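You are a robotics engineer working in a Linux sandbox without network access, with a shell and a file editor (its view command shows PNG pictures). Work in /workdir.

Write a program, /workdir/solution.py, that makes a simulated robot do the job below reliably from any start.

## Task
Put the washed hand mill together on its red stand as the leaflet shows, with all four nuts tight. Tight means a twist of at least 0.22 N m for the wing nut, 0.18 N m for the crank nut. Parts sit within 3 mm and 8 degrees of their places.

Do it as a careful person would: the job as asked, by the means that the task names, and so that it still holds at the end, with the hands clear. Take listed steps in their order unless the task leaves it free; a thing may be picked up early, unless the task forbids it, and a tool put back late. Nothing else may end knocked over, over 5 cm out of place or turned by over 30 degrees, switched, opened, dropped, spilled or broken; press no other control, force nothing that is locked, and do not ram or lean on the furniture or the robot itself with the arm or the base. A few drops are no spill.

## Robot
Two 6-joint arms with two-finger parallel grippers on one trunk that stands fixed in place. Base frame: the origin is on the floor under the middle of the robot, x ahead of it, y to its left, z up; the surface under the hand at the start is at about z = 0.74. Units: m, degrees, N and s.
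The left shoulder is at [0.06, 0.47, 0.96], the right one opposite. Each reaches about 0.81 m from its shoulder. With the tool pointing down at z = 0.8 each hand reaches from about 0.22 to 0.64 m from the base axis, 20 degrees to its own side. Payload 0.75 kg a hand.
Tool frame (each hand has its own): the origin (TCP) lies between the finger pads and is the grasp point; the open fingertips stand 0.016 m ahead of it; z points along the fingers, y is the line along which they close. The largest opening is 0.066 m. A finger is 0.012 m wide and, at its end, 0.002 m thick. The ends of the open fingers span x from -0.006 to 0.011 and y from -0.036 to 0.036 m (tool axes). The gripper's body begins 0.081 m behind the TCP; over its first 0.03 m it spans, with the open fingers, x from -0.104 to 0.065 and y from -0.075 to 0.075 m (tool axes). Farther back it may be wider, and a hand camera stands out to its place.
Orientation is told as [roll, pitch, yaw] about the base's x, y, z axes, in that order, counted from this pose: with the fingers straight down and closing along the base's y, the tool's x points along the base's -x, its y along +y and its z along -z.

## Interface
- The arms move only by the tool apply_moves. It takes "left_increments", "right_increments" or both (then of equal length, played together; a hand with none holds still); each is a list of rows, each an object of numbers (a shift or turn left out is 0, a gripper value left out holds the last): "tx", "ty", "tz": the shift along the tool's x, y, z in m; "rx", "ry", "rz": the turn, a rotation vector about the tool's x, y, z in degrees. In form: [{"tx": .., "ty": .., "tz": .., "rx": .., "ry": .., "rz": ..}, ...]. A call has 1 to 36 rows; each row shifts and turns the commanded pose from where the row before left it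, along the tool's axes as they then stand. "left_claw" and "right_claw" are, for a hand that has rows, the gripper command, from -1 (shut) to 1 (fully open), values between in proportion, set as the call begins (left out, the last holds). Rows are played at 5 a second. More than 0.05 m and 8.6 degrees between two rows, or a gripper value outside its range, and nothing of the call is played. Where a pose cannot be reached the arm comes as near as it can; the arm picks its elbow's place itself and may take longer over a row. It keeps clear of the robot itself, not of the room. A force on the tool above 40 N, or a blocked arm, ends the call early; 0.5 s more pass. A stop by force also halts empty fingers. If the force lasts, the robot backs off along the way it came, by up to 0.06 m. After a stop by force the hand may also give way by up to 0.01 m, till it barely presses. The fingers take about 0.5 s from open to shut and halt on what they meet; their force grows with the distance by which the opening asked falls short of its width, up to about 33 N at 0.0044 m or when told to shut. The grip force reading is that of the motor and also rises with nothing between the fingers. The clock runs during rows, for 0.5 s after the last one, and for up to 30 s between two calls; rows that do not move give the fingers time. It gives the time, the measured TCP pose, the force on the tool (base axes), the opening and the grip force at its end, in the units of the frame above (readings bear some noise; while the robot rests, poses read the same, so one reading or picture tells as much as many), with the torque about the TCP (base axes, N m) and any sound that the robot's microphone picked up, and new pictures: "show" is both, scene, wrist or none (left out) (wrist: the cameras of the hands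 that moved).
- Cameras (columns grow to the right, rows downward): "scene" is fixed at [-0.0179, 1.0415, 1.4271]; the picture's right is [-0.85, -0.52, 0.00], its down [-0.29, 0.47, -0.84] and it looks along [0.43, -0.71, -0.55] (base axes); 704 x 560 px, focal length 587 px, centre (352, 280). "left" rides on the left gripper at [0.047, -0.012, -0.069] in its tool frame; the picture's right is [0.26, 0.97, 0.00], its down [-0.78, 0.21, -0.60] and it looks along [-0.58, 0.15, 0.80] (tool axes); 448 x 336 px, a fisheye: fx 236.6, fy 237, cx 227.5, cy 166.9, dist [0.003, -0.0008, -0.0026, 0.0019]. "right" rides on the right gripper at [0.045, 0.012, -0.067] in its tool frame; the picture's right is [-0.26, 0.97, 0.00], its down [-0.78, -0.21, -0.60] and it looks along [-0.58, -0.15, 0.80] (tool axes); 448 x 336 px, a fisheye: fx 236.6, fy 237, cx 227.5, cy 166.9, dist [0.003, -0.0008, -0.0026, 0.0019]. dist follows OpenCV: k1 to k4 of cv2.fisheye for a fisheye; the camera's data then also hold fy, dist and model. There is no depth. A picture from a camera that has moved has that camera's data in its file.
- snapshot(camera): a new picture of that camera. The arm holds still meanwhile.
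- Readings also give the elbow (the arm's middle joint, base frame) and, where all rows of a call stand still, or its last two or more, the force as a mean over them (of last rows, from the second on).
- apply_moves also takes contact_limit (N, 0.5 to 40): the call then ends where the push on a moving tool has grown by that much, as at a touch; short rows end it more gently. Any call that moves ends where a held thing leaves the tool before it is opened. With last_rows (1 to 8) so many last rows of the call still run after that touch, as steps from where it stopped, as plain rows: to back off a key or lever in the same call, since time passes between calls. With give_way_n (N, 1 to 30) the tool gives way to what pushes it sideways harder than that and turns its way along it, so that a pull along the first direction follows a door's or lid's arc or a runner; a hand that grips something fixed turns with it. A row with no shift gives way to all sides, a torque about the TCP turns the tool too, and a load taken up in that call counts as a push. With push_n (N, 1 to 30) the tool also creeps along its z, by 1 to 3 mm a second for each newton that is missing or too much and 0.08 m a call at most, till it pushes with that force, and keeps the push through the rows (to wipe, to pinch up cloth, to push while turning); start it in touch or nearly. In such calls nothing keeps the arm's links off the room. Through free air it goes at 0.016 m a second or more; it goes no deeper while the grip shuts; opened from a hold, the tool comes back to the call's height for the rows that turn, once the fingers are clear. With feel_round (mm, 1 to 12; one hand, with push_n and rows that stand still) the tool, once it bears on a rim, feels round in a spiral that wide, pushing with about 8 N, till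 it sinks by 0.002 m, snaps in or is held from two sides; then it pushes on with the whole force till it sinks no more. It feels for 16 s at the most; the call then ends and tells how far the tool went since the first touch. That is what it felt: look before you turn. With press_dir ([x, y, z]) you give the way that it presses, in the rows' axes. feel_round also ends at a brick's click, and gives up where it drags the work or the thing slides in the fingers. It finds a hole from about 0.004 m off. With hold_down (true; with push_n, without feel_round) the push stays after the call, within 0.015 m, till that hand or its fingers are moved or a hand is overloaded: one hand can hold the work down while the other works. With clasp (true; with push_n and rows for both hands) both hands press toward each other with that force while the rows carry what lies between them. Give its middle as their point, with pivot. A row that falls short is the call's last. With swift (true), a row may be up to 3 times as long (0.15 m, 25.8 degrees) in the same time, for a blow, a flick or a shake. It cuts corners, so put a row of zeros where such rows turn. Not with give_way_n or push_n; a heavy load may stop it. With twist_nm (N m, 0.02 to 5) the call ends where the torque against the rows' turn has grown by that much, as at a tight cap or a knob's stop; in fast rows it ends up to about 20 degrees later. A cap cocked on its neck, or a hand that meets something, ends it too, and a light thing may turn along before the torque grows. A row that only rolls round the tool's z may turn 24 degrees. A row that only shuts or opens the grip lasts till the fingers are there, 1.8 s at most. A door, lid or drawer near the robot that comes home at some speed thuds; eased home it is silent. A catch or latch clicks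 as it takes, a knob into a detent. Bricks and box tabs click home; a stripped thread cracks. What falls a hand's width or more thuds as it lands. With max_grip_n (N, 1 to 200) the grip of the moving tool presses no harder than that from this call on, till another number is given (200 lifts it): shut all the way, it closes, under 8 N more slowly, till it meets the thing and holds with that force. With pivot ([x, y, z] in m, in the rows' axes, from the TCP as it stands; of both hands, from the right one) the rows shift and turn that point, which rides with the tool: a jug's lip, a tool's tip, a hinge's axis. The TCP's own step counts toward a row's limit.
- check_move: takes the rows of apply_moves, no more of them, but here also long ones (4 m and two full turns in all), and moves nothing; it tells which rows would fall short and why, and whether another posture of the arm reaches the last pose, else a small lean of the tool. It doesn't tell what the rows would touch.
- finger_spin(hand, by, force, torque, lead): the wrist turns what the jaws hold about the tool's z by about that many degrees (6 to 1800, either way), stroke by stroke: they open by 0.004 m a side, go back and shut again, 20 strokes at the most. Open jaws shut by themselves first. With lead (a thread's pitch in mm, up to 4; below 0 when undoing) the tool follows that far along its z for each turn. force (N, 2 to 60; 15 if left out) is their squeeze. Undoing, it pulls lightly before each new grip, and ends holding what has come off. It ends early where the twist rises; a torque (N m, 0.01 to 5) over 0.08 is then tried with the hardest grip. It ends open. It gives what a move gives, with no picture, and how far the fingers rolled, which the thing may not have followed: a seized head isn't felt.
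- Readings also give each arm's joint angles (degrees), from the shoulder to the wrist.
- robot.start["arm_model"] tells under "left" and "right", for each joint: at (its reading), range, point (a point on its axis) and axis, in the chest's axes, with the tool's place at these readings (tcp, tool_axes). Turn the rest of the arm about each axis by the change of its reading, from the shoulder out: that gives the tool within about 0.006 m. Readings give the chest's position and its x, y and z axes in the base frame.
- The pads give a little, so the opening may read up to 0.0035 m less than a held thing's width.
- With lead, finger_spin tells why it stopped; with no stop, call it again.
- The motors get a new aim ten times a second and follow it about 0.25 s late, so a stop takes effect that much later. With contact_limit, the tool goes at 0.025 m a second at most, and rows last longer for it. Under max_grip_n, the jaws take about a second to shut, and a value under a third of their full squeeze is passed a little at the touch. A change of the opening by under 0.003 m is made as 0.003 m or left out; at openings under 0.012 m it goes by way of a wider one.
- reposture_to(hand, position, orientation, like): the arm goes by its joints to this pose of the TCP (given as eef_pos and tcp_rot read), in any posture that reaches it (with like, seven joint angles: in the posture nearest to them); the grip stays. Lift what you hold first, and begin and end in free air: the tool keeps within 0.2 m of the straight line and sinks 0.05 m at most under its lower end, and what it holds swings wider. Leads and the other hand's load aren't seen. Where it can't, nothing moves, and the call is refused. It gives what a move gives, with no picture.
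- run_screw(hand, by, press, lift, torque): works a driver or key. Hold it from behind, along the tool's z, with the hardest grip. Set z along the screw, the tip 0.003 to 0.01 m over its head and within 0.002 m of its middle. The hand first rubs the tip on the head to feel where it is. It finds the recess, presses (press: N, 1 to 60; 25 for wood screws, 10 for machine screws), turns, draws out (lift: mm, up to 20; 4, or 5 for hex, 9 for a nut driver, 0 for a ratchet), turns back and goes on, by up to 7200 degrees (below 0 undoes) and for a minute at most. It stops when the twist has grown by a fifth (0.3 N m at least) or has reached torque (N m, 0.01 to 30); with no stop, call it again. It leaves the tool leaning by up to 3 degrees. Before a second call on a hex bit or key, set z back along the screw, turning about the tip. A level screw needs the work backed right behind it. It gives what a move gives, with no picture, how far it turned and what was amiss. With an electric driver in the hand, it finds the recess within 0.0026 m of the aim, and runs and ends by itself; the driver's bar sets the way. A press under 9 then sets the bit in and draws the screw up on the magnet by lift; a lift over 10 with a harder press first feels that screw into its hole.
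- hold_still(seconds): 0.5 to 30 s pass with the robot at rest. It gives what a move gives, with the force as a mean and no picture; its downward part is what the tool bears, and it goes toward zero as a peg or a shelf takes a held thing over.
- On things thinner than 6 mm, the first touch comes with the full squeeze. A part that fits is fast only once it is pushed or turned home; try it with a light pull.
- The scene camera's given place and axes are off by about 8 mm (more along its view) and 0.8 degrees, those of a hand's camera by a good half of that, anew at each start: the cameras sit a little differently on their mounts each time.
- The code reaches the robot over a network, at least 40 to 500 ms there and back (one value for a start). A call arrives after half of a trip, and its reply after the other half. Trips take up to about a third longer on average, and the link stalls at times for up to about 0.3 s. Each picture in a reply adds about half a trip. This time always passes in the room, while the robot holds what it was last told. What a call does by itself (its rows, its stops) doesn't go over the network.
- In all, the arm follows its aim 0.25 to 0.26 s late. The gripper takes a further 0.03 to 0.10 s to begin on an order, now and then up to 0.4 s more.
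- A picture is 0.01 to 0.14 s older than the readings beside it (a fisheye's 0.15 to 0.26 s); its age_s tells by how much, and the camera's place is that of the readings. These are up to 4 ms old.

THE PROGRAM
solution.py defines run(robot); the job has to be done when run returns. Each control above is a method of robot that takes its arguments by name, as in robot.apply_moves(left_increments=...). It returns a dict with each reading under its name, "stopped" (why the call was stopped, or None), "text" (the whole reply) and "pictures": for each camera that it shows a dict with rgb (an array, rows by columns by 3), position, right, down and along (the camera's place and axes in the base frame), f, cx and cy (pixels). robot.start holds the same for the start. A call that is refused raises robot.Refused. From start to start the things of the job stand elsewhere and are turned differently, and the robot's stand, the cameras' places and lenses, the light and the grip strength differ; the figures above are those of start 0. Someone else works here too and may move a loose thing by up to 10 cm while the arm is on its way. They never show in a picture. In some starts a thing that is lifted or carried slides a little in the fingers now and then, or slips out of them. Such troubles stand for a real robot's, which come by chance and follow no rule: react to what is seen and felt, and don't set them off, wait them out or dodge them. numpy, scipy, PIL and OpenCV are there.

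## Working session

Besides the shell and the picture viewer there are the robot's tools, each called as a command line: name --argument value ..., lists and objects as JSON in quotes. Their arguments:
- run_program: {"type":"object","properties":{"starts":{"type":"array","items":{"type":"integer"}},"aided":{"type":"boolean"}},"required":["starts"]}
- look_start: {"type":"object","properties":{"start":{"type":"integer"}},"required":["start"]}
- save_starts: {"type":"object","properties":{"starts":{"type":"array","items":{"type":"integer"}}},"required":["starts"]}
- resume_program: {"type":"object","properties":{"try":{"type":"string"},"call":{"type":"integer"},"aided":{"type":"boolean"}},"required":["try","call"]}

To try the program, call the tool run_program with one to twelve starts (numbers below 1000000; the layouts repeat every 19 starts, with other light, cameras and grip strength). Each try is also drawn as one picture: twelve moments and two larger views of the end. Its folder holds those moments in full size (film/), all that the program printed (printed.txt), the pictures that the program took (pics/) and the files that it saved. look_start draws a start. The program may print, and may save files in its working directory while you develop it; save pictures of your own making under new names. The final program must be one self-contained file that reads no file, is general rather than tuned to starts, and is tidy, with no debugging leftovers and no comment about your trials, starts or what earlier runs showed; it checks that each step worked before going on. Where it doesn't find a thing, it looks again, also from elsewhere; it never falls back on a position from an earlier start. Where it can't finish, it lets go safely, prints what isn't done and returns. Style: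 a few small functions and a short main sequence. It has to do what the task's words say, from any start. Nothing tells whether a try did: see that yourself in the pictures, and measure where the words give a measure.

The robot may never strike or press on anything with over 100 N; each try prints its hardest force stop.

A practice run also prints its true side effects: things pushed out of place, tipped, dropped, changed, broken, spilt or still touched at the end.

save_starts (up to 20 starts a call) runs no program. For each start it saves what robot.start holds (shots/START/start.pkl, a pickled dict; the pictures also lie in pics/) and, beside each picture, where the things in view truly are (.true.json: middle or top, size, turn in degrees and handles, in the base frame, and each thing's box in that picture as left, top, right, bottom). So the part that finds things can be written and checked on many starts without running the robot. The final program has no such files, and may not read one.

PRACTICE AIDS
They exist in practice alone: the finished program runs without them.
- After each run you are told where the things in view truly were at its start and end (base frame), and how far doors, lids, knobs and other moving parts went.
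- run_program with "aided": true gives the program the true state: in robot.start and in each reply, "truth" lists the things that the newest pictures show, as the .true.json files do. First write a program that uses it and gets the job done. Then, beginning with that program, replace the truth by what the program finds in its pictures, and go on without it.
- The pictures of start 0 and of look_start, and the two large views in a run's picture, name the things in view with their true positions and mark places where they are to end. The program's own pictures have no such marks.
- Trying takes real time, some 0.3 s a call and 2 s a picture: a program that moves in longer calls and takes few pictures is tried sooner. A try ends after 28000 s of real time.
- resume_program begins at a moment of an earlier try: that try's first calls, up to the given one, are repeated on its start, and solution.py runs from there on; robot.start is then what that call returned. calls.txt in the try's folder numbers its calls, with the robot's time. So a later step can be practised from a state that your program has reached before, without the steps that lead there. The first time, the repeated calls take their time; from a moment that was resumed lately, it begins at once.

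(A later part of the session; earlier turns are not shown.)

```bash
cd /workdir && cat src/j_mill.py
```

```text
# ---------------------------------------------------------------- the steps of the leaflet

ANY_TURN, SIXTHS = range(0, 360, 15), range(0, 360, 60)
CRANK_HEADING, CRANK_DROOP = -90 * DEG, 5 * DEG


class Step:
    """A part's place. Heights are those of its underside over the stand's, in millimetres: at its seat, at the
    narrow gates on its way down, clear of everything, and how far it may be left to slide down by itself.
    A nut also has the torque that it needs."""

    def __init__(self, name, seat, gates, clear, host='stand', turns=ANY_TURN, post=None, slide=0, torque=0):
        self.name, self.host, self.turns, self.post, self.slide, self.torque = name, host, turns, post, slide, torque
        self.seat, self.gates, self.clear = seat * MM, np.array(gates) * MM, clear * MM

    def axis(self, mill, height):
        """The upright frame on the part's way down at this height."""
        stand, host = mill[0].pose, named(mill, self.host).pose
        point = carry(host, (stand[2, 3] + height - host[2, 3]) * UP)
        if self.post is not None:
            point = carry(stand @ turn(self.post * DEG), (POST * MM, 0, height))
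        return shift(*point) @ turn(heading(host if self.host == 'shaft' else stand))

    def offset(self, mill, thing):
        """How far a thing is beside the axis, and over the seat."""
        miss = thing.pose[:3, 3] - self.axis(mill, self.seat)[:3, 3]
        return norm(miss[:2]), miss[2]

    def goals(self, mill):
        """The poses in which the part may be let go, and their costs."""
        seat, slides = self.axis(mill, self.seat), range(0, self.slide + 1, 4 if self.slide > 6 else 2)
        return (np.array([shift(z=slide * MM) @ seat @ turn(angle * DEG) for angle in self.turns for slide in slides]),
                np.array([slide / 15 for _ in self.turns for slide in slides]))


POSTS = (0, 120, 240)
STEPS = [
    Step('bush', 32, [50, 43], 50, slide=6),
    Step('shaft', 34, [60], 60, 'bush', range(30, 390, 60)),
    Step('sweeper', 52.5, [186, 162], 186, 'shaft', SIXTHS, slide=48),
    Step('round plate', 76, [197, 173], 197, 'shaft', SIXTHS, slide=32),
    Step('auger', 94, [197, 173], 197, 'shaft', SIXTHS, slide=8),
    Step('guard', 44, [], 197, turns=[0], slide=20),
    *(Step('spacer', 60, [114], 114, post=post, slide=8) for post in POSTS),
    Step('eared plate', 86, [114], 197, turns=POSTS, slide=16),
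    *(Step('buffer', 93, [114], 114, post=post, slide=4) for post in POSTS),
    *(Step('wing nut', 102, [114], 114, post=post, torque=0.22) for post in POSTS),
    Step('hopper', 93, [105], 197, 'eared plate', slide=4),
    Step('crank', 173, [197, 185], 197, 'shaft', SIXTHS),
    Step('crank nut', 186.5, [197], 197, 'shaft', torque=0.18),
]


def named(things, name):
    return next(thing for thing in things if thing.name == name)


# ---------------------------------------------------------------- bringing parts within easy reach

EASY = 3.5


def ways_to_take(bench, thing, grips):
    """The ways to take a thing with these grips, or the one in which it is held already."""
    arm = bench.holder(thing)
    if arm:
        return [Plan(np.zeros(1), arm, grip, arm.hold[None], [arm.gap]) for grip in grips if grip is arm.grip]
    return pickups(bench.arms, thing, grips, bench.others(thing), bench.keep_off)


def all_grips(name):
    return GRIPS[name] + SPARE_GRIPS.get(name, [])


def direct_plan(bench, step, thing):
    ways = ways_to_take(bench, thing, GRIPS[thing.name])
    return best_plan(ways, *step.goals(bench.mill), step.clear - step.seat + 10 * MM, bench.terrain(thing))


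def tipped(shape, rest, tilt):
    """A resting pose tipped up on the table, and how high its middle then is."""
    pose = turn(tilt, 0) @ shift(*-carry(rest, shape.centre)) @ rest
    height = -carry(pose, shape.skin)[:, 2].min()
    return shift(z=TABLE + height) @ pose, height


def stances(thing):
    """Poses over the origin in which to let go of a thing, each with the pose in which it then comes to rest:
    as it lies now, or nearer to upright, which may fall as far short as its weight will make up for."""
    step = np.pi if thing.name in ('wing nut', 'crank') else 30 * DEG
    side = np.round(np.arctan2(*thing.pose[2, :2]) / step) * step
    for rest in resting_poses(thing.shape)[thing.name == 'shaft':]:
        righting = (lean(thing.pose) - lean(rest)) / DEG
        tilts = np.radians(max(righting - 128, 0) + np.array([0, 12, 24]) if righting > 45 else [0])
        rolls = np.arange(0, 359 * DEG, step) if righting > 45 and lean(thing.pose) > 150 * DEG else [side]
        for tilt, roll in itertools.product(tilts, rolls):
            (down, _), (pose, height), (_, farther) = [tipped(thing.shape, rest @ turn(roll), angle)
                                                       for angle in (0, tilt, tilt + 12 * DEG)]
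            if (righting > -20 or thing.name == 'shaft') and (farther > height or not tilt):
                yield pose, down, tilt


def stopovers(bench, step, thing, ways):
    """Goals on free parts of the table from which a part is easy to take further: poses, rests and costs."""
    room = clearance((np.maximum(height_map(bench.things), bench.keep_off) == 0) & bench.table)
    free = np.argwhere((clearance(bench.ground) > 25 * MM)[::10, ::10]) * 10
    points = np.c_[CORNER + free * CELL, np.full(len(free), TABLE + 20 * MM)]
    seat = carry(bench.mill[0].pose, [(step.seat + 30 * MM) * UP])
    there = np.min([ease(way.arm, points) + way.cost.min() for way in ways], 0)
    onward = np.min([ease(arm, points) + np.minimum(ease(arm, seat), 9) for arm in bench.arms], 0)
    spare = room[tuple(free.T)] - thing.shape.radius
    costs = onward + 2 * np.clip(1 - spare / (60 * MM), 0, 1) ** 2
    costs += norm(points - thing.centre, axis=1) + norm(points - seat, axis=1)
    options = list(stances(thing))
    some = np.argsort(there + costs + np.maximum(8 - spare / MM, 0))[:30:1 if len(options) < 10 else 4]
    places = np.concatenate([shift(*points[k, :2]) @ turn(np.arange(0, 360, 30) * DEG) for k in some])
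    halfway = places @ shift(z=TABLE + 10 * MM) @ turn(45 * DEG, 0) @ turn(np.pi, 1)
    righting = np.min([reach_costs(arm, halfway @ turn(roll * DEG), LIFT) for arm in bench.arms for roll in (90, -90)], 0)
    costs = [np.repeat(costs[some], 12) + min(tilt / (17 * DEG), 1 + tilt) ** 2
             + (1 + 1.5 * lean(rest) ** 2 + righting if lean(rest) > 30 * DEG else 0) for _, rest, tilt in options]
    goals, rests = [np.concatenate([places @ option[k] for option in options]) for k in (0, 1)]
    skin = thing.shape.skin[::len(thing.shape.skin) // 150]
    return goals, rests, np.where(room[cells(spots(rests, skin))].min(1) > 8 * MM, np.concatenate(costs), np.inf)


def ferry_plan(bench, step, thing, look_ahead=True):
    """The best move to a stopover, with the cost of the way on from there counted in, and the rest there."""
    ways, terrain = ways_to_take(bench, thing, all_grips(thing.name)), bench.terrain(thing)
    best, pose = (Plan(), None), thing.pose
    if least_cost(ways) == np.inf:
        return best
    goals, rests, costs = stopovers(bench, step, thing, ways)
    for _ in range(4):
        plan = best_plan(ways, goals, costs, LIFT, terrain)
        if plan.cost >= best[0].cost:
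            break
        thing.pose = rest = rests[norm(goals - plan.goal, axis=(1, 2)).argmin()]
        onward = min(direct_plan(bench, step, thing).cost, 20) if look_ahead and lean(rest) < 30 * DEG else 0
        thing.pose = pose
        if plan.cost + onward < best[0].cost:
            best = plan._replace(cost=plan.cost + onward), rest
        if onward < 2:
            break
        alike = np.exp(-norm(goals[:, :3, 3] - plan.goal[:3, 3], axis=1) / 0.05) * (1 + goals[:, :3, 0] @ plan.goal[:3, 0])
        costs = costs + 2 * alike
    return best


def ferry(bench, thing, plan, rest):
    bench.take(thing, plan)
    bench.set_down(plan.arm, plan.goal, rest)


def make_ready(bench, step, thing):
    """Moves a part about on the table, if need be, until it can be taken to its place; returns that plan.
    A part that is still held after a trouble is taken afresh, except for the shaft, which does not stand alone."""
    for _ in range(5):
        bench.locate(thing)
        plan = direct_plan(bench, step, thing)
        cost = plan.cost + 50 * bool(bench.holder(thing) and thing.name != 'shaft')
        detour, rest = ferry_plan(bench, step, thing) if cost > EASY else (Plan(), None)
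        if cost < detour.cost + 1:
            return plan
        if not np.isfinite(detour.cost):
            break
        ferry(bench, thing, detour, rest)
    raise Trouble(f'the {thing.name} cannot be taken as it lies')


def hemmed_in_later(bench, steps):
    """The parts, with their steps, that are much easier to take now than once the mill has grown."""
    mill, fixed = list(bench.mill), [thing for thing in bench.things if thing.name == 'block']
    for step, after in zip(steps, steps[1:] + [None]):
        if not after or after.name != step.name:
            for thing in [thing for thing in bench.others(*bench.mill) if thing.name == step.name != 'shaft']:
                later = least_cost(pickups(bench.arms, thing, all_grips(step.name), mill + fixed, bench.keep_off))
                if later > EASY and least_cost(ways_to_take(bench, thing, all_grips(step.name))) < later - 1:
                    yield step, thing
        mill.append(Thing(step.name, step.goals(mill)[0][0]))


def fetch_ahead(bench, steps):
    """Brings out the parts that the growing mill would hem in."""
    for step, thing in hemmed_in_later(bench, steps):
        for _ in range(3):
            with bench.attempt():
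                bench.locate(thing)
                plan, rest = ferry_plan(bench, step, thing, look_ahead=False)
                if np.isfinite(plan.cost):
                    ferry(bench, thing, plan, rest)
                break
        bench.empty_hands()


# ---------------------------------------------------------------- putting parts on

PECKS = [(r * np.cos(2.4 * k), r * np.sin(2.4 * k)) for k, r in enumerate(np.r_[0, 0, 0.4:3.4:22j] * MM)]
SWAYS = [shift(*offset) for offset in [(0, 0), *PECKS[-5:]]]


def look_down(bench, arm, step, height, lodging):
    """Corrects from one picture the poses of the load, of the mill, and of the part that is to take the load,
    which was last known at `lodging` on the stand."""
    view, host = bench.see_load(arm), named(bench.mill, step.host)
    host.pose = bench.mill[0].pose @ lodging
    bench.see_mill([view], step.axis(bench.mill, height)[:3, 3], [arm.load])
    if step.host != 'stand':
        move, _ = fit([host], [view], host.pose, spread(0.4, 0.4, 0.01, 0.01, 0.01, 1), bench.others(host), 4)
        host.pose = move @ host.pose


def enter(bench, arm, step, gate, angle):
    """Dips the load at a gate, each time after a fresh look and later a little to one side, until it sinks in."""
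    def lower(depth, offset=(0, 0)):
        pose = shift(*offset) @ step.axis(bench.mill, gate - depth) @ turn(angle)
        arm.glide(pose @ arm.hold, 2.5 * MM, free=depth < 0)
        return step.axis(bench.mill, gate)[2, 3] - (arm.tool() @ inv(arm.hold))[2, 3]

    enough = 2.2 * MM if step.torque else 3.5 * MM
    lodging = inv(bench.mill[0].pose) @ named(bench.mill, step.host).pose
    for offset in PECKS:
        if lower(-5 * MM) < -15 * MM:
            raise Trouble(f'the {step.name} meets something over its place')
        look_down(bench, arm, step, gate, lodging)
        lower(-2.5 * MM, offset)
        depth = lower(4.5 * MM, offset)
        if depth > enough or depth > 1.2 * MM and lower(7 * MM) > enough:
            return
    raise Trouble(f'the {step.name} does not go into its place')


def turning_range(bench, arm, step, angle):
    """The angles about its stud through which the hand can turn a held nut, in the order that tightens it."""
    angles = angle + np.arange(360, -361, -5) * DEG
    high, low = [arm.joints(step.axis(bench.mill, step.clear + rise) @ turn(angles) @ arm.hold) for rise in (15 * MM, -7 * MM)]
    good = (strain(high) < 3) & (abs(np.diff(high[:, 5], append=9)) < 1)
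    good &= bench.terrain(arm.load).arm_room(arm, np.nan_to_num(low), BODY) > 4 * MM
    good[len(angles) // 2] = True
    bad = np.flatnonzero(np.r_[True, ~good[1:]])
    return angles[bad[bad < len(angles) // 2].max() + 1:bad[bad > len(angles) // 2].min()]


def fence_knob(bench, step, height):
    """Sets how high the hands keep over the knob's whole circle, for the crank goes round with its nut."""
    x, y = bench.mill[0].pose[:2, 3]
    if step.name == 'crank nut':
        bench.keep_off[abs(np.hypot(X - x, Y - y) - 89.5 * MM) < 14 * MM] = height


def put_on(bench, step, thing):
    """Takes a part to its place and lets it go there; a nut gets its first turn."""
    fence_knob(bench, step, 0)
    plan = make_ready(bench, step, thing)
    arm, mill = plan.arm, bench.mill
    angle, release = heading(plan.goal) - heading(step.axis(mill, 0)), plan.goal[2, 3] - mill[0].pose[2, 3]
    bench.take(thing, plan)
    fence_knob(bench, step, 234 * MM)
    angles = turning_range(bench, arm, step, angle) if step.torque else np.array([angle])
    bench.travel(arm, bench.above(arm, step.axis(mill, step.clear) @ turn(angles[0]) @ arm.hold, 12 * MM, riding_points(arm)))
    for gate in step.gates:
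        enter(bench, arm, step, gate, angles[0])
    if step.torque:
        arm.follow(arm.joints(step.axis(mill, step.clear - 7 * MM) @ turn(angles) @ arm.hold), free=False)
        bench.let_go(arm, step.axis(mill, step.clear - 4.5 * MM) @ turn(angles[-1]), 25 * MM)
    else:
        arm.glide(step.axis(mill, release) @ turn(angle) @ arm.hold, free=False)
        bench.let_go(arm, step.axis(mill, step.seat) @ turn(angle), max(step.clear - release, 20 * MM) + 10 * MM)


def height_over_seat(bench, step, thing):
    """Looks how far a part is from being down in its place; infinite where it is not on its way there."""
    if step.offset(bench.mill, thing)[0] > 5 * MM:
        return np.inf
    seat = step.axis(bench.mill, step.seat)
    thing.pose = seat @ turn(heading(thing.pose) - heading(seat)) @ turn(CRANK_DROOP * (thing.name == 'crank'), 1)
    views, others, tilt = bench.close_up(thing.name, thing.centre), bench.near(thing), 2 if thing.name == 'crank' else 0.3
    thing.pose, leeway = bench.see_mill(views, thing.centre, [thing], 1) @ thing.pose, spread(1, 1, 1, tilt, tilt, 2)
    turns = turn(np.radians({'wing nut': range(0, 180, 20), 'sweeper': (0, -7, 7), 'crank': (0, -6, 6, -12, 12, -18, 18)}
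                            .get(thing.name, [0])))
    stuck, rises = Thing(thing.name, thing.pose), np.arange(4 * MM, step.clear - step.seat + 4 * MM, 4 * MM)
    support = best_fit(thing, views, others, np.concatenate([sway @ turns for sway in SWAYS]), leeway, 0.55)
    if support < 0.55:
        higher = best_fit(stuck, views, others, np.concatenate([shift(z=rise) @ turns for rise in rises]), leeway)
        if higher > support + 0.05:
            thing.pose, support = stuck.pose, higher
    if thing.name == 'shaft':
        best_turn(thing, views, others, range(0, 60, 12), spread(0.3, 0.3, 0.1, 0.1, 0.1, 4))
    return step.offset(bench.mill, thing)[1] if support > 0.35 else np.inf


# ---------------------------------------------------------------- nuts

PITCH, SPIN_GAP, FORK_GAP, STROKE = 1.3 * MM, 48 * MM, 21 * MM, 162 * DEG
WRENCH_GRIPS = {'wing nut': Grip(13, 16.8, 6.5), 'crank nut': Grip(12.5, 31.4)}


def wrench_pose(nut, slope):
    """The tool's pose on a nut, with the fingers along an axis of the given slope."""
    grip = WRENCH_GRIPS[nut.name]
    return (shift(*(nut.pose @ grip.point)[:3, 3]) @ slope @ turn(heading(nut.pose)) @ turn(np.pi, 1)
            @ shift(z=-grip.pinch[2, 3]))


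def wrench_posture(bench, step, nut):
    """The arm, and the least slope, with which the hand can roll all round a nut on its stud."""
    terrain = Terrain([thing for thing in bench.others(nut) if thing.name != 'buffer'], bench.keep_off)
    slopes = [(turn(side) @ turn(tilt, 1) @ turn(-side), tilt) for tilt in np.arange(0, 27) * DEG
              for side in np.arange(0, 360 if tilt else 1, 8) * DEG]
    best, seated = (np.inf,), Thing(nut.name, step.axis(bench.mill, step.seat))
    for arm, (slope, tilt) in itertools.product(bench.arms, slopes):
        tool = wrench_pose(seated, slope)
        cost = strain(arm.joints(shift(z=14 * MM) @ tool) * (1 - ROLL)) + tilt / (6 * DEG)
        if cost < best[0]:
            sweep = arm.joints(tool) * (1 - ROLL) + np.arange(-165, 166, 10)[:, None] * DEG * ROLL
            room = terrain.arm_room(arm, sweep, np.vstack([BODY, both(FINGER_ROOT, SPIN_GAP)])).min()
            best = min(best, (cost + 4 * max(1 - room / (4 * MM), 0) + 100 * (room < 1 * MM), arm, slope), key=cheapest)
    if best[0] > 100:
        raise Trouble(f'there is no room to turn the {nut.name}')
    return best[1:]


def wrench_joints(arm, nut, slope, start):
    """The posture on a nut with the last joint at `start`, or for a wing nut at the next angle that suits its wings."""
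    q = arm.joints(wrench_pose(nut, slope))
    q[5] = start + ((q[5] - start) % np.pi if nut.name == 'wing nut' else 0)
    return q


def approach_nut(bench, arm, nut, slope, start):
    pose = arm.tool(wrench_joints(arm, nut, slope, start))
    bench.travel(arm, bench.above(arm, pose, 25 * MM, hand_points(SPIN_GAP)), SPIN_GAP)
    arm.glide(shift(z=3 * MM) @ pose)


def meet_nut(bench, arm, step, nut, slope, start):
    """Rolls the open hand back, looks how far the nut has come, and closes in on it."""
    q, winged = wrench_joints(arm, nut, slope, start), nut.name == 'wing nut'
    arm.open(SPIN_GAP)
    arm.roll(q[5] - arm.q[5], rest=3, show='wrist')
    views, others = [View(arm)], bench.near(nut)
    nut.pose = bench.see_mill(views, nut.centre, [nut]) @ nut.pose
    if winged:
        nut.pose = shift(*step.axis(bench.mill, step.seat)[:2, 3], nut.pose[2, 3]) @ turn(heading(nut.pose))
        best_turn(nut, views, others, range(0, 180, 15), spread(0.003, 0.003, 1, 0.01, 0.01, 8))
    else:
        best_fit(nut, views, others, SWAYS, spread(0.7, 0.7, 1.5, 0.01, 0.01, 0.01), 0.48)
    near = (1.8 if winged else 1.2) * MM
    arm.settle(arm.tool(wrench_joints(arm, nut, slope, max(q[5] - np.pi / 2 * winged, -STROKE))), near, near)
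    if winged:
        arm.open(FORK_GAP)
    elif not arm.shut(WRENCH_GRIPS[nut.name]):
        raise Trouble(f'the fingers have missed the {nut.name}')


def screwed(nut, angle):
    return nut.pose @ shift(z=-PITCH * angle / (2 * np.pi)) @ turn(-angle)


def feel_tight(arm, end, torque):
    """Rolls on in small steps, up to an angle of the last joint, and tells whether the nut resists enough."""
    twists, tight = [0.0] * 3, False
    try:
        while not tight and arm.q[5] < end - 3 * DEG and len(twists) < 30:
            arm.roll(min(end - arm.q[5], np.clip(torque + 0.25 - twists[-1], 0.15, 0.4) * 28 * DEG))
            twists.append(arm.twist())
            tight = twists[-1] > torque + 0.18 or min(twists[-3:]) > torque + 0.06
        arm.roll(arm.q[5] - arm.order[5])
    except Trouble:
        return tight or not arm.reply['stopped']
    return tight


def tighten_wing_nut(bench, arm, step, nut, slope):
    """Turns the wings with the fingers as a loose fork, slowly near the seat, until they resist."""
    for _ in range(25):
        meet_nut(bench, arm, step, nut, slope, -STROKE)
        start, pace = arm.q[5], 7 if step.offset(bench.mill, nut)[1] < 2.5 * MM else 16
        with suppress(Trouble):
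            arm.roll(STROKE - start, pace=pace * DEG, twist_nm=0.15)
        tight = arm.reply['stopped'] and feel_tight(arm, STROKE, step.torque)
        nut.pose = screwed(nut, max(arm.q[5] - start - 35 * DEG, 0))
        with suppress(Trouble):
            arm.roll(-25 * DEG)
        if tight:
            return True
    return False


def tighten_crank_nut(bench, arm, step, nut, slope):
    """Runs the nut down in long strokes, and tightens it in careful ones. The shaft would turn along, so the hand
    brakes it by leaning it against its bush: gently in the long strokes, firmly in the careful ones, which are so
    short that the push stays on the flat of a finger."""
    inward, limit, firm = -unit((nut.centre - arm.shoulder[:3, 3]) * (1, 1, 0)), np.inf, 9
    for _ in range(30):
        careful = min(step.offset(bench.mill, nut)[1], limit) < 1.2 * MM
        meet_nut(bench, arm, step, nut, slope, -125 * DEG if careful else -STROKE)
        start, height = arm.q[5], min(step.offset(bench.mill, nut)[1], limit)
        if careful:
            firm = min(firm + 0.7, 15)
            with arm.pressing(firm * inward - 2 * UP):
                if feel_tight(arm, start + 70 * DEG, step.torque):
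                    return True
        else:
            angle, limit = np.clip((height - 0.8 * MM) / PITCH * 2 * np.pi, 20 * DEG, STROKE - start), 0
            with suppress(Trouble), arm.pressing(4.5 * inward - 3 * UP):
                arm.roll(angle, pace=14 * DEG, twist_nm=0.2)
                limit = height - 0.5 * PITCH * angle / (2 * np.pi)
        nut.pose = screwed(nut, arm.q[5] - start)
    return False


def tighten(bench, step, nut):
    """Screws a nut down, and tells whether it has become tight."""
    arm, slope = wrench_posture(bench, step, nut)
    approach_nut(bench, arm, nut, slope, -STROKE)
    tight = (tighten_wing_nut if nut.name == 'wing nut' else tighten_crank_nut)(bench, arm, step, nut, slope)
    arm.open(SPIN_GAP)
    bench.withdraw(arm, 30 * MM)
    return tight


def point_crank(bench, step):
    """Turns the shaft by its tight nut: first to settle it in the middle, then until the crank points as shown."""
    crank, nut, angle = named(bench.mill, 'crank'), named(bench.mill, 'crank nut'), 300 * DEG
    bench.mill.remove(nut)
    arm, slope = wrench_posture(bench, step, nut)
    for _ in range(4):
        approach_nut(bench, arm, nut, slope, -angle / 2)
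        meet_nut(bench, arm, step, nut, slope, -angle / 2)
        centring = shift(*(bench.mill[0].pose - nut.pose)[:2, 3])
        arm.glide(centring @ arm.tool(), free=False)
        arm.roll(angle, pace=14 * DEG, twist_nm=0.2)
        nut.pose = centring @ nut.pose
        arm.open(SPIN_GAP)
        bench.withdraw(arm, 30 * MM)
        crank.pose = step.axis(bench.mill, crank.pose[2, 3] - bench.mill[0].pose[2, 3])
        best_turn(crank, bench.peek(nut.centre, 0.06, 2), bench.near(crank), range(0, 360, 4))
        angle = wrap(heading(crank.pose) - heading(bench.mill[0].pose) - CRANK_HEADING)
        if abs(angle) < 4 * DEG:
            return
    raise Trouble('the crank does not point as the leaflet shows')


# ---------------------------------------------------------------- the job

def install(bench, step):
    """Gets one part into its place, starting over where something goes wrong."""
    thing, tight = bench.loose(step.name), not step.torque
    for _ in range(9):
        with bench.attempt():
            height = height_over_seat(bench, step, thing)
            if tight and height < 3 * MM:
                return bench.mill.append(thing)
            if step.torque and height < step.clear - step.seat:
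                tight = tighten(bench, step, thing)
            else:
                put_on(bench, step, thing)
    raise Trouble(f'the {step.name} could not be put in its place')


def run(robot):
    bench, steps = Bench(robot), list(STEPS)
    try:
        bench.park()
        bench.explore()
        while steps:
            if steps[0].name in ('bush', 'sweeper'):
                fetch_ahead(bench, steps)
            install(bench, steps[0])
            steps.pop(0)
        point_crank(bench, STEPS[-1])
        print('The mill is put together and its four nuts are tight.')
    except (Trouble, Missing, robot.Refused) as trouble:
        print(f'Stopped, as {trouble}. Not in place:', ', '.join(step.name for step in steps) or 'nothing')
    with suppress(Trouble, robot.Refused):
        bench.recover()
        bench.empty_hands()
    with suppress(Trouble, robot.Refused):
        bench.park()
```

```bash
cd /workdir && cat src/f_fit.py src/i_bench.py
```

```text
# ---------------------------------------------------------------- fitting models to pictures

def spread(x, y, z, rx, ry, rz):
    """How far a pose may be off, given in millimetres and degrees."""
    return np.array([x * MM, y * MM, z * MM, rx * DEG, ry * DEG, rz * DEG])


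def visible_edges(things, view, others):
    """Points on the things' edges that a view shows, their directions and their weights."""
    samples = []
    for thing in things:
        some = thing.shape.outline(carry(inv(thing.pose), view.eye))
        samples.append(np.c_[carry(thing.pose, thing.shape.points[some]),
                             thing.shape.tangents[some] @ thing.pose[:3, :3].T, thing.shape.weights[some]])
    samples = np.vstack(samples)
    samples = samples[view.shows(samples[:, :3], [*view.fingers, *things, *others])]
    return samples[:, :3], samples[:, 3:6], samples[:, 6]


def edge_peaks(view, pixels, normals, reach):
    """Along each normal: the distances at which the picture has an edge across it, and how clear each is."""
    steps = np.arange(-reach, reach + 0.1, 0.5)
    gx, gy = [view.sample(g, pixels[:, None] + steps[:, None] * normals[:, None]) / 32 for g in view.gradients]
    nx, ny = normals.T[..., None, None]
    strength = np.maximum(norm(gx * nx + gy * ny, axis=2) - 0.7 * norm(gx * ny - gy * nx, axis=2), 0)
    a, b, c = strength[:, :-2], strength[:, 1:-1], strength[:, 2:]
    peak = (b > a) & (b >= c)
    offsets = steps[1:-1] + peak * 0.25 * (a - c) / np.minimum(a - 2 * b + c, -1e-6)
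    return offsets, peak * b * b / (b * b + 36) * np.sqrt(np.minimum(b, 40) / 20)


def edge_rows(view, points, tangents, frame, reach):
    """How the edges move across themselves in the picture as `frame` moves, and the peaks near them."""
    pixels = view.project(points)
    normals = unit(view.project(points + 0.1 * MM * tangents) - pixels)[:, ::-1] * (1, -1)
    push = ((view.project(points + 1e-5 * frame[:3, :3].T[:, None]) - pixels) * normals).sum(2).T / 1e-5
    return np.c_[push, np.cross(carry(inv(frame), points), push)], *edge_peaks(view, pixels, normals, reach)


def fit(things, views, frame, leeway, others=(), reach=6):
    """The motion of things as one, with `leeway` in the axes of `frame`, that lays their edges on those in the
    pictures, and the share of their edges that the pictures then bear out."""
    seen = [(view, *visible_edges(things, view, others)) for view in views]
    seen = [entry for entry in seen if len(entry[1]) > 5]
    if not seen:
        return np.eye(4), 0.0
    weights, state = np.concatenate([entry[3] for entry in seen]), np.zeros(6)
    for blurs in np.geomspace(reach / 2, 0.6, 12).reshape(3, 4):
        move = frame @ motion(state) @ inv(frame)
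        rows = [edge_rows(view, carry(move, points), tangents @ move[:3, :3].T, move @ frame, round(2 * blurs[0]) + 1)
                for view, points, tangents, _ in seen]
        slope, offsets, clear = map(np.concatenate, zip(*rows))
        step = np.zeros(6)
        for blur in np.repeat(blurs, 2):
            pull = clear * np.exp(-0.5 * ((offsets - (slope @ step)[:, None]) / blur) ** 2)
            total = pull.sum(1)
            trust = weights * total / (total + 0.15)
            aim = (pull * offsets).sum(1) / (total + 1e-9)
            step = np.linalg.solve(slope.T * trust @ slope + np.diag(leeway ** -2),
                                   slope.T @ (trust * aim) - state / leeway ** 2)
        state = between(np.eye(4), motion(state) @ motion(step))
    return frame @ motion(state) @ inv(frame), trust.sum() / weights.sum()


def adjust(thing, views, leeway, others=(), reach=6):
    """Fits one thing, with `leeway` about its middle and in the base's axes."""
    move, support = fit([thing], views, shift(*thing.centre), leeway, others, reach)
    thing.pose = move @ thing.pose
    return support


# ---------------------------------------------------------------- looking, taking and putting down

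SEARCH_ORDER = ('hopper', 'eared plate', 'round plate', 'guard', 'crank', 'sweeper', 'crank nut', 'block', 'bush',
                'spacer', 'auger', 'wing nut', 'buffer')
COUNTS = {'spacer': 3, 'buffer': 3, 'wing nut': 3}
HEAVY = ('round plate', 'eared plate')
AS_TAKEN, IN_FINGERS = spread(1, 0.5, 0.3, 0.3, 0.2, 3), spread(0.3, 0.1, 0.2, 0.1, 0.3, 0.3)
AS_SLIPPED = spread(0.7, 0.2, 0.5, 0.3, 2, 0.5)


def posture(arm, bearing, reach, height, out=0, side=0, roll=0):
    """Joint angles for a hand held over the table; degrees count toward the arm's own side."""
    return unchain(turn(bearing * DEG * arm.outward) @ shift(reach, 0, height - arm.shoulder[2, 3])
                   @ turn(side * DEG * arm.outward, 0) @ turn(np.pi - out * DEG, 1) @ turn(roll * DEG * arm.outward))


def parking(arm):
    return posture(arm, 30, 0.3, 1.05)


def riding_points(arm, *gaps):
    """Points on the hand, at these openings or its present one, and on what it holds."""
    points = hand_points(*gaps or [arm.gap])
    if arm.load:
        skin = arm.load.shape.skin
        points = np.vstack([points, carry(inv(arm.hold), skin[::len(skin) // 700])])
    return points


class Bench:
    """The two arms and all that is known about the table. `mill` lists the stand and what is already on it,
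    `keep_off` holds the heights of obstacles that have no model, `table` marks the table top and `ground` the part of it where the parts were laid out."""

    def __init__(self, robot):
        self.arms = [Arm(robot, 'right'), Arm(robot, 'left')]
        self.things, self.mill, self.table, self.ground = [], [], None, None
        self.keep_off = np.zeros(CELLS, np.float32)

    def others(self, *things):
        return [other for other in self.things if other not in things]

    def near(self, thing):
        return [other for other in self.others(thing)
                if norm(other.centre - thing.centre) < other.shape.radius + thing.shape.radius + 0.1]

    def terrain(self, *without):
        return Terrain(self.others(*without), self.keep_off)

    def above(self, arm, pose, least, points, room=4 * MM):
        """The lowest pose, at least so far straight over this one, that leaves room for the riding points."""
        poses = np.array([shift(z=rise) @ pose for rise in np.arange(0, 0.24, 3 * MM)])
        poses = poses[:max(np.cumprod(arm.reachable(arm.joints(poses))).sum(), 1)]
        clear = self.terrain(arm.load).arm_room(arm, np.nan_to_num(arm.joints(poses)), points) > room
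        clear[:int(least / (3 * MM))], clear[-1] = False, True
        return poses[clear.argmax()]

    def withdraw(self, arm, least):
        """Lifts a hand straight up until it is free to move on."""
        points = riding_points(arm) if arm.load else riding_points(arm, arm.gap, OPENING)
        pose = self.above(arm, arm.tool(), least, points, (11 if arm.load else 7) * MM)
        for _ in range(3):
            if arm.tool()[2, 3] < pose[2, 3] - 3.5 * MM:
                arm.glide(pose, 6 * MM if arm.load else 10 * MM)

    def move(self, arm, q, gap=None, **options):
        """Takes an arm, and what it holds, over everything to a posture. An empty hand sets its opening."""
        if not arm.reachable(q):
            raise Blocked(f'the {arm.side} arm cannot reach that far')
        path = route(arm, q, self.terrain(arm.load), riding_points(arm, gap or arm.gap))
        pace = 40 if not arm.load else 6 if arm.load.name in HEAVY else 20
        arm.follow(path, pace * MM, claw=gap and claw(gap), **{'rest': 2, **options})

    def travel(self, arm, pose, gap=None, **options):
        """The same to a pose of the tool, once the other arm is out of the way."""
        for other in self.arms:
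            if other is not arm and abs(other.q - parking(other)).max() > 6 * DEG:
                self.move(other, parking(other))
        self.move(arm, arm.joints(pose), gap, **options)

    def view_from(self, arm, pose):
        self.travel(arm, pose, OPENING, rest=3, show='wrist')
        return View(arm)

    def peek(self, point, radius, count):
        """Takes pictures of a place from several sides."""
        arm = min(self.arms, key=lambda arm: norm(arm.shoulder[:3, 3] - point))
        poses = np.array([shift(*point) @ turn(side) @ turn(np.pi - tilt, 1) @ turn(roll - side) @ shift(-8 * MM, 0, -away)
                          for away in 50 * MM + np.array([1.2, 2, 3, 4.5]) * radius
                          for side in arm.bearing(point) + np.arange(-90, 181, 45) * DEG
                          for tilt in np.array([4, 18, 32, 46, 58]) * DEG for roll in np.arange(0, 360, 45) * DEG])
        costs = strain(arm.joints(poses)) + slant(poses) ** 2 + 8 * norm(poses[:, :3, 3] - point, axis=1)
        poses, costs = poses[np.isfinite(costs)], costs[np.isfinite(costs)]
        if not len(poses):
            return []
        costs[self.terrain().arm_room(arm, arm.joints(poses), hand_points(0, OPENING / 2, OPENING)[::2]) < 15 * MM] = np.inf
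        sights, views = unit((poses @ arm.mount)[:, :3, 3] - point), []
        for _ in range(count + 3):
            if len(views) == count or not np.isfinite(costs).any():
                break
            k = np.argmin(costs + 0.15 * abs(arm.joints(poses) - arm.q).max(1))
            with suppress(Blocked):
                views.append(self.view_from(arm, poses[k]))
            costs = costs + 4 * np.clip(1 - norm(sights - sights[k], axis=1) / 0.7, 0, 1)
        return views

    def close_up(self, name, point, count=2):
        return self.peek(point, np.clip(SHAPES[name].radius, 20 * MM, 60 * MM), count)

    def survey(self):
        """Takes pictures of the whole table."""
        views = []
        for arm, bearings in zip(self.arms, ((8, -10, -27, -44, -61), (35, 12, -11, -34, -57))):
            for stop in ([(a, 0.33, 0.97, -12, 0, 0) for a in bearings] + [(a, 0.53, 0.98, 12, 0, 155) for a in bearings[::-1]]
                         + [(a - 12, 0.42, 0.98, 8, 15, 80) for a in bearings[:3]]
                         + [(bearings[3], 0.5, 0.98, 20, 10, 60), (bearings[4] + 8, 0.5, 0.98, 20, -10, -60)]
                         + [(a + 8, 0.38, 1.02, 0, -18, -90) for a in bearings[3:0:-1]]):
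                with suppress(Blocked):
                    views.append(self.view_from(arm, arm.tool(posture(arm, *stop))))
        return views

    def area(self):
        return (X > 0.22) & (X < 0.8) & (clearance(self.keep_off == 0) > 16 * MM)

    def explore(self):
        """Calibrates the arms, then finds the stand, the leaflet and the parts."""
        for _ in range(3):
            views = self.survey()
            calibrate(self.arms, views)
            search = Search(views, self.area())
            self.mill = [stand for _, stand in search.find('stand', 1, [])]
            if self.mill:
                break
        else:
            raise Missing('the stand is nowhere to be seen')
        self.things, parts = list(self.mill), []
        for name in SEARCH_ORDER:
            if name == 'crank':
                self.keep_off = leaflet_heights(views, self.things)
                search.area = self.area()
            found = search.find(name, COUNTS.get(name, 1), self.things)
            if name == 'bush' and not (found and found[0][0] > SURE):
                found = search.find(name, 1, self.things, fallen=True)
            shaft = [(merit, Thing('shaft', thing.pose @ shift(z=4 * MM))) for merit, thing in found if name == 'block']
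            parts = best_apart(parts + found + shaft)
            self.things = self.mill + [thing for _, thing in parts]
        self.ground = hull(height_map(self.things))
        self.table = hull(self.ground | table_top(views))

    def search(self, name, known, spot=None):
        """Finds a thing that is not among the known ones: round a spot if one is given, then all over the table."""
        for reach in [0.3] * (spot is not None) + [None, None]:
            area, found = (clearance(self.table) > 10 * MM) & (self.keep_off < 40 * MM), []
            if reach:
                area &= np.hypot(X - spot[0], Y - spot[1]) < reach
            views = self.peek(np.r_[spot[:2], TABLE + 20 * MM], 0.08, 5) if reach else self.survey()
            for _ in range(5 if reach else 10) if views else []:
                point = sighting(views, name, known, self.keep_off, area)
                close = self.close_up(name, point, 3) or nearest_views(views, point) or views[:3]
                found = best_apart([*found, tumbled(name, close, point, known, self.keep_off)])
                if found[0][0] > SURE - 0.05:
                    break
                views, area = views + close[1:], area & (np.hypot(X - point[0], Y - point[1]) > 22 * MM)
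            if found and found[0][0] > LIKELY + 0.03:
                return found[0][1]
        raise Missing(f'the {name} is nowhere to be seen')

    def loose(self, name):
        """A part of this name that is not yet on the mill."""
        if not any(thing.name == name for thing in self.others(*self.mill)):
            self.things.append(self.search(name, self.things))
        return next(thing for thing in self.others(*self.mill) if thing.name == name)

    def measure(self, thing):
        """Fixes the pose of a loose thing from close by, and tells whether it is there."""
        views, others, pose = self.close_up(thing.name, thing.centre), self.near(thing), thing.pose
        if thing.name in ('round plate', 'auger', 'shaft'):
            adjust(thing, views, spread(2, 2, 1, 0.1, 0.1, 5), others)
            best_turn(thing, views, others, range(0, 60, 12))
        merit = weigh(thing, views, others, height_map(others))
        if LIKELY < merit < SURE - 0.08:
            better, fallen = tumbled(thing.name, views, thing.centre, others, self.keep_off)
            thing.pose = fallen.pose if better > merit + 0.08 else thing.pose
        thing.pose = thing.pose if merit > LIKELY else pose
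        return merit > LIKELY

    def holder(self, thing):
        return next((arm for arm in self.arms if arm.load is thing), None)

    def locate(self, thing):
        """Measures a loose thing, wherever it has got to."""
        if self.holder(thing):
            self.see_load(self.holder(thing))
        elif not self.measure(thing):
            thing.pose = self.search(thing.name, self.others(thing), thing.centre).pose
            if not self.measure(thing):
                raise Trouble(f'the {thing.name} cannot be made out')

    def see_load(self, arm, leeway=IN_FINGERS):
        """Looks how the load lies in the fingers: as before, unless it fits much better as having slid or swung."""
        view, thing = arm.look(), arm.load
        if not arm.holds(arm.grip):
            raise Trouble(f'the {thing.name} has slipped from the fingers')
        tool = arm.tool(view.q)
        thing.pose = before = tool @ inv(arm.grasp)
        pinch, others, trials = tool @ arm.grip.pinch, self.near(thing), []
        move, support = fit([thing], [view], pinch, leeway, others)
        arm.hold = inv(move @ before) @ tool
        drops = [0] if leeway is AS_TAKEN else range(0, 37 if thing.name == 'shaft' else 7, 3)
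        for drop, swing in itertools.product(drops, range(-15, 16, 5)):
            slip = shift(z=-drop * MM) @ pinch @ turn(swing * DEG, 1) @ inv(pinch)
            move, better = fit([Thing(thing.name, slip @ before)], [view], pinch, AS_SLIPPED, others)
            trials.append((support + 0.12 - better, inv(move @ slip @ before) @ tool))
        cost, slipped = min(trials, key=cheapest)
        if cost < 0:
            arm.hold = arm.grasp = slipped
        thing.pose = tool @ inv(arm.hold)
        return view

    def see_mill(self, views, point, others, leeway=0.5):
        """Corrects the place of the whole mill, as it appears from where these pictures were taken."""
        move, _ = fit(self.mill, views, shift(*point), spread(leeway, leeway, leeway / 5, 0.003, 0.003, 0.05), others, 4)
        for thing in self.mill:
            thing.pose = move @ thing.pose
        return move

    def take(self, thing, plan):
        """Pinches a thing as planned, and lifts it."""
        if self.holder(thing):
            return
        arm, grip, pose = plan.arm, plan.grip, thing.pose @ plan.hold
        tips, skin = carry(pose, TIP * UP), thing.skin
        rise = skin[norm((skin - tips)[:, :2], axis=1) < 35 * MM, 2].max() - tips[2]
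        self.travel(arm, self.above(arm, pose, rise + 12 * MM, hand_points(plan.gap)), plan.gap)
        move, support = fit([thing], [arm.look()], shift(*thing.centre), spread(1, 1, 0.1, 0.1, 0.1, 1), self.near(thing))
        if support < 0.25:
            raise Trouble(f'the {thing.name} is not where it was')
        thing.pose = move @ thing.pose
        pose = thing.pose @ plan.hold
        arm.settle(shift(z=rise + 5 * MM) @ pose, 1.5 * MM, 3 * MM)
        arm.glide(shift(z=1.5 * MM) @ pose)
        arm.settle(pose, 1.4 * MM, 1.1 * MM)
        if not arm.shut(grip):
            raise Trouble(f'the fingers have missed the {thing.name}')
        centring = carry(inv(arm.tool()) @ pose, grip.pinch[:3, 3])[1] * arm.tool()[:3, 1] * (1, 1, 0)
        arm.load, arm.grip, arm.source, arm.doubt = thing, grip, thing.pose, 2.0
        arm.hold = arm.grasp = inv(shift(*-centring) @ thing.pose) @ arm.tool()
        self.see_load(arm, AS_TAKEN)
        arm.grasp = arm.hold
        self.withdraw(arm, 30 * MM)
        self.see_load(arm)
        self.withdraw(arm, 0)

    def let_go(self, arm, rest, rise):
        """Opens the hand, counts on the load to come to rest at a pose, and leaves it."""
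        arm.open(arm.grip.release)
        arm.load.pose, arm.load, arm.doubt = rest, None, 2.0
        self.withdraw(arm, rise)

    def set_down(self, arm, goal, rest):
        """Carries the load to a goal, and lets it go there."""
        self.travel(arm, self.above(arm, goal @ arm.hold, 25 * MM, riding_points(arm)))
        self.see_load(arm)
        arm.glide(shift(z=4 * MM) @ goal @ arm.hold)
        arm.glide(shift(z=-1.5 * MM) @ goal @ arm.hold, free=False)
        self.let_go(arm, rest, 30 * MM)

    def landing(self, arm):
        """The pose of the load if it came straight down on what is under it."""
        pose = arm.tool() @ inv(arm.hold)
        skin = carry(pose, arm.load.shape.skin)
        return shift(z=min((TABLE + height_map(self.others(arm.load))[cells(skin)] - skin[:, 2]).max(), 0)) @ pose

    def recover(self):
        """Gets the hands clear after a trouble. They keep what they still hold."""
        for arm in self.arms:
            with suppress(Trouble):
                if arm.load and not arm.shut(arm.grip):
                    arm.load.pose, arm.load = self.landing(arm), None
                if abs(arm.q - parking(arm)).max() > 6 * DEG:
                    if not arm.load:
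                        arm.open(arm.gap + 12 * MM)
                    self.withdraw(arm, 20 * MM)

    def empty_hands(self):
        """Takes what the hands still hold back to where it came from, or else lowers it onto what is under it."""
        for arm in self.arms:
            if arm.load:
                with self.attempt():
                    self.set_down(arm, arm.source, arm.source)
            if arm.load:
                with suppress(Trouble):
                    arm.glide(self.landing(arm) @ arm.hold, free=False)
                self.let_go(arm, arm.tool() @ inv(arm.hold), 30 * MM)

    @contextmanager
    def attempt(self):
        """Goes on after a trouble, with the hands clear."""
        try:
            yield
        except Trouble as trouble:
            print(f'Starting over, as {trouble}.')
            self.recover()

    def park(self):
        for arm in self.arms:
            self.move(arm, parking(arm))
```

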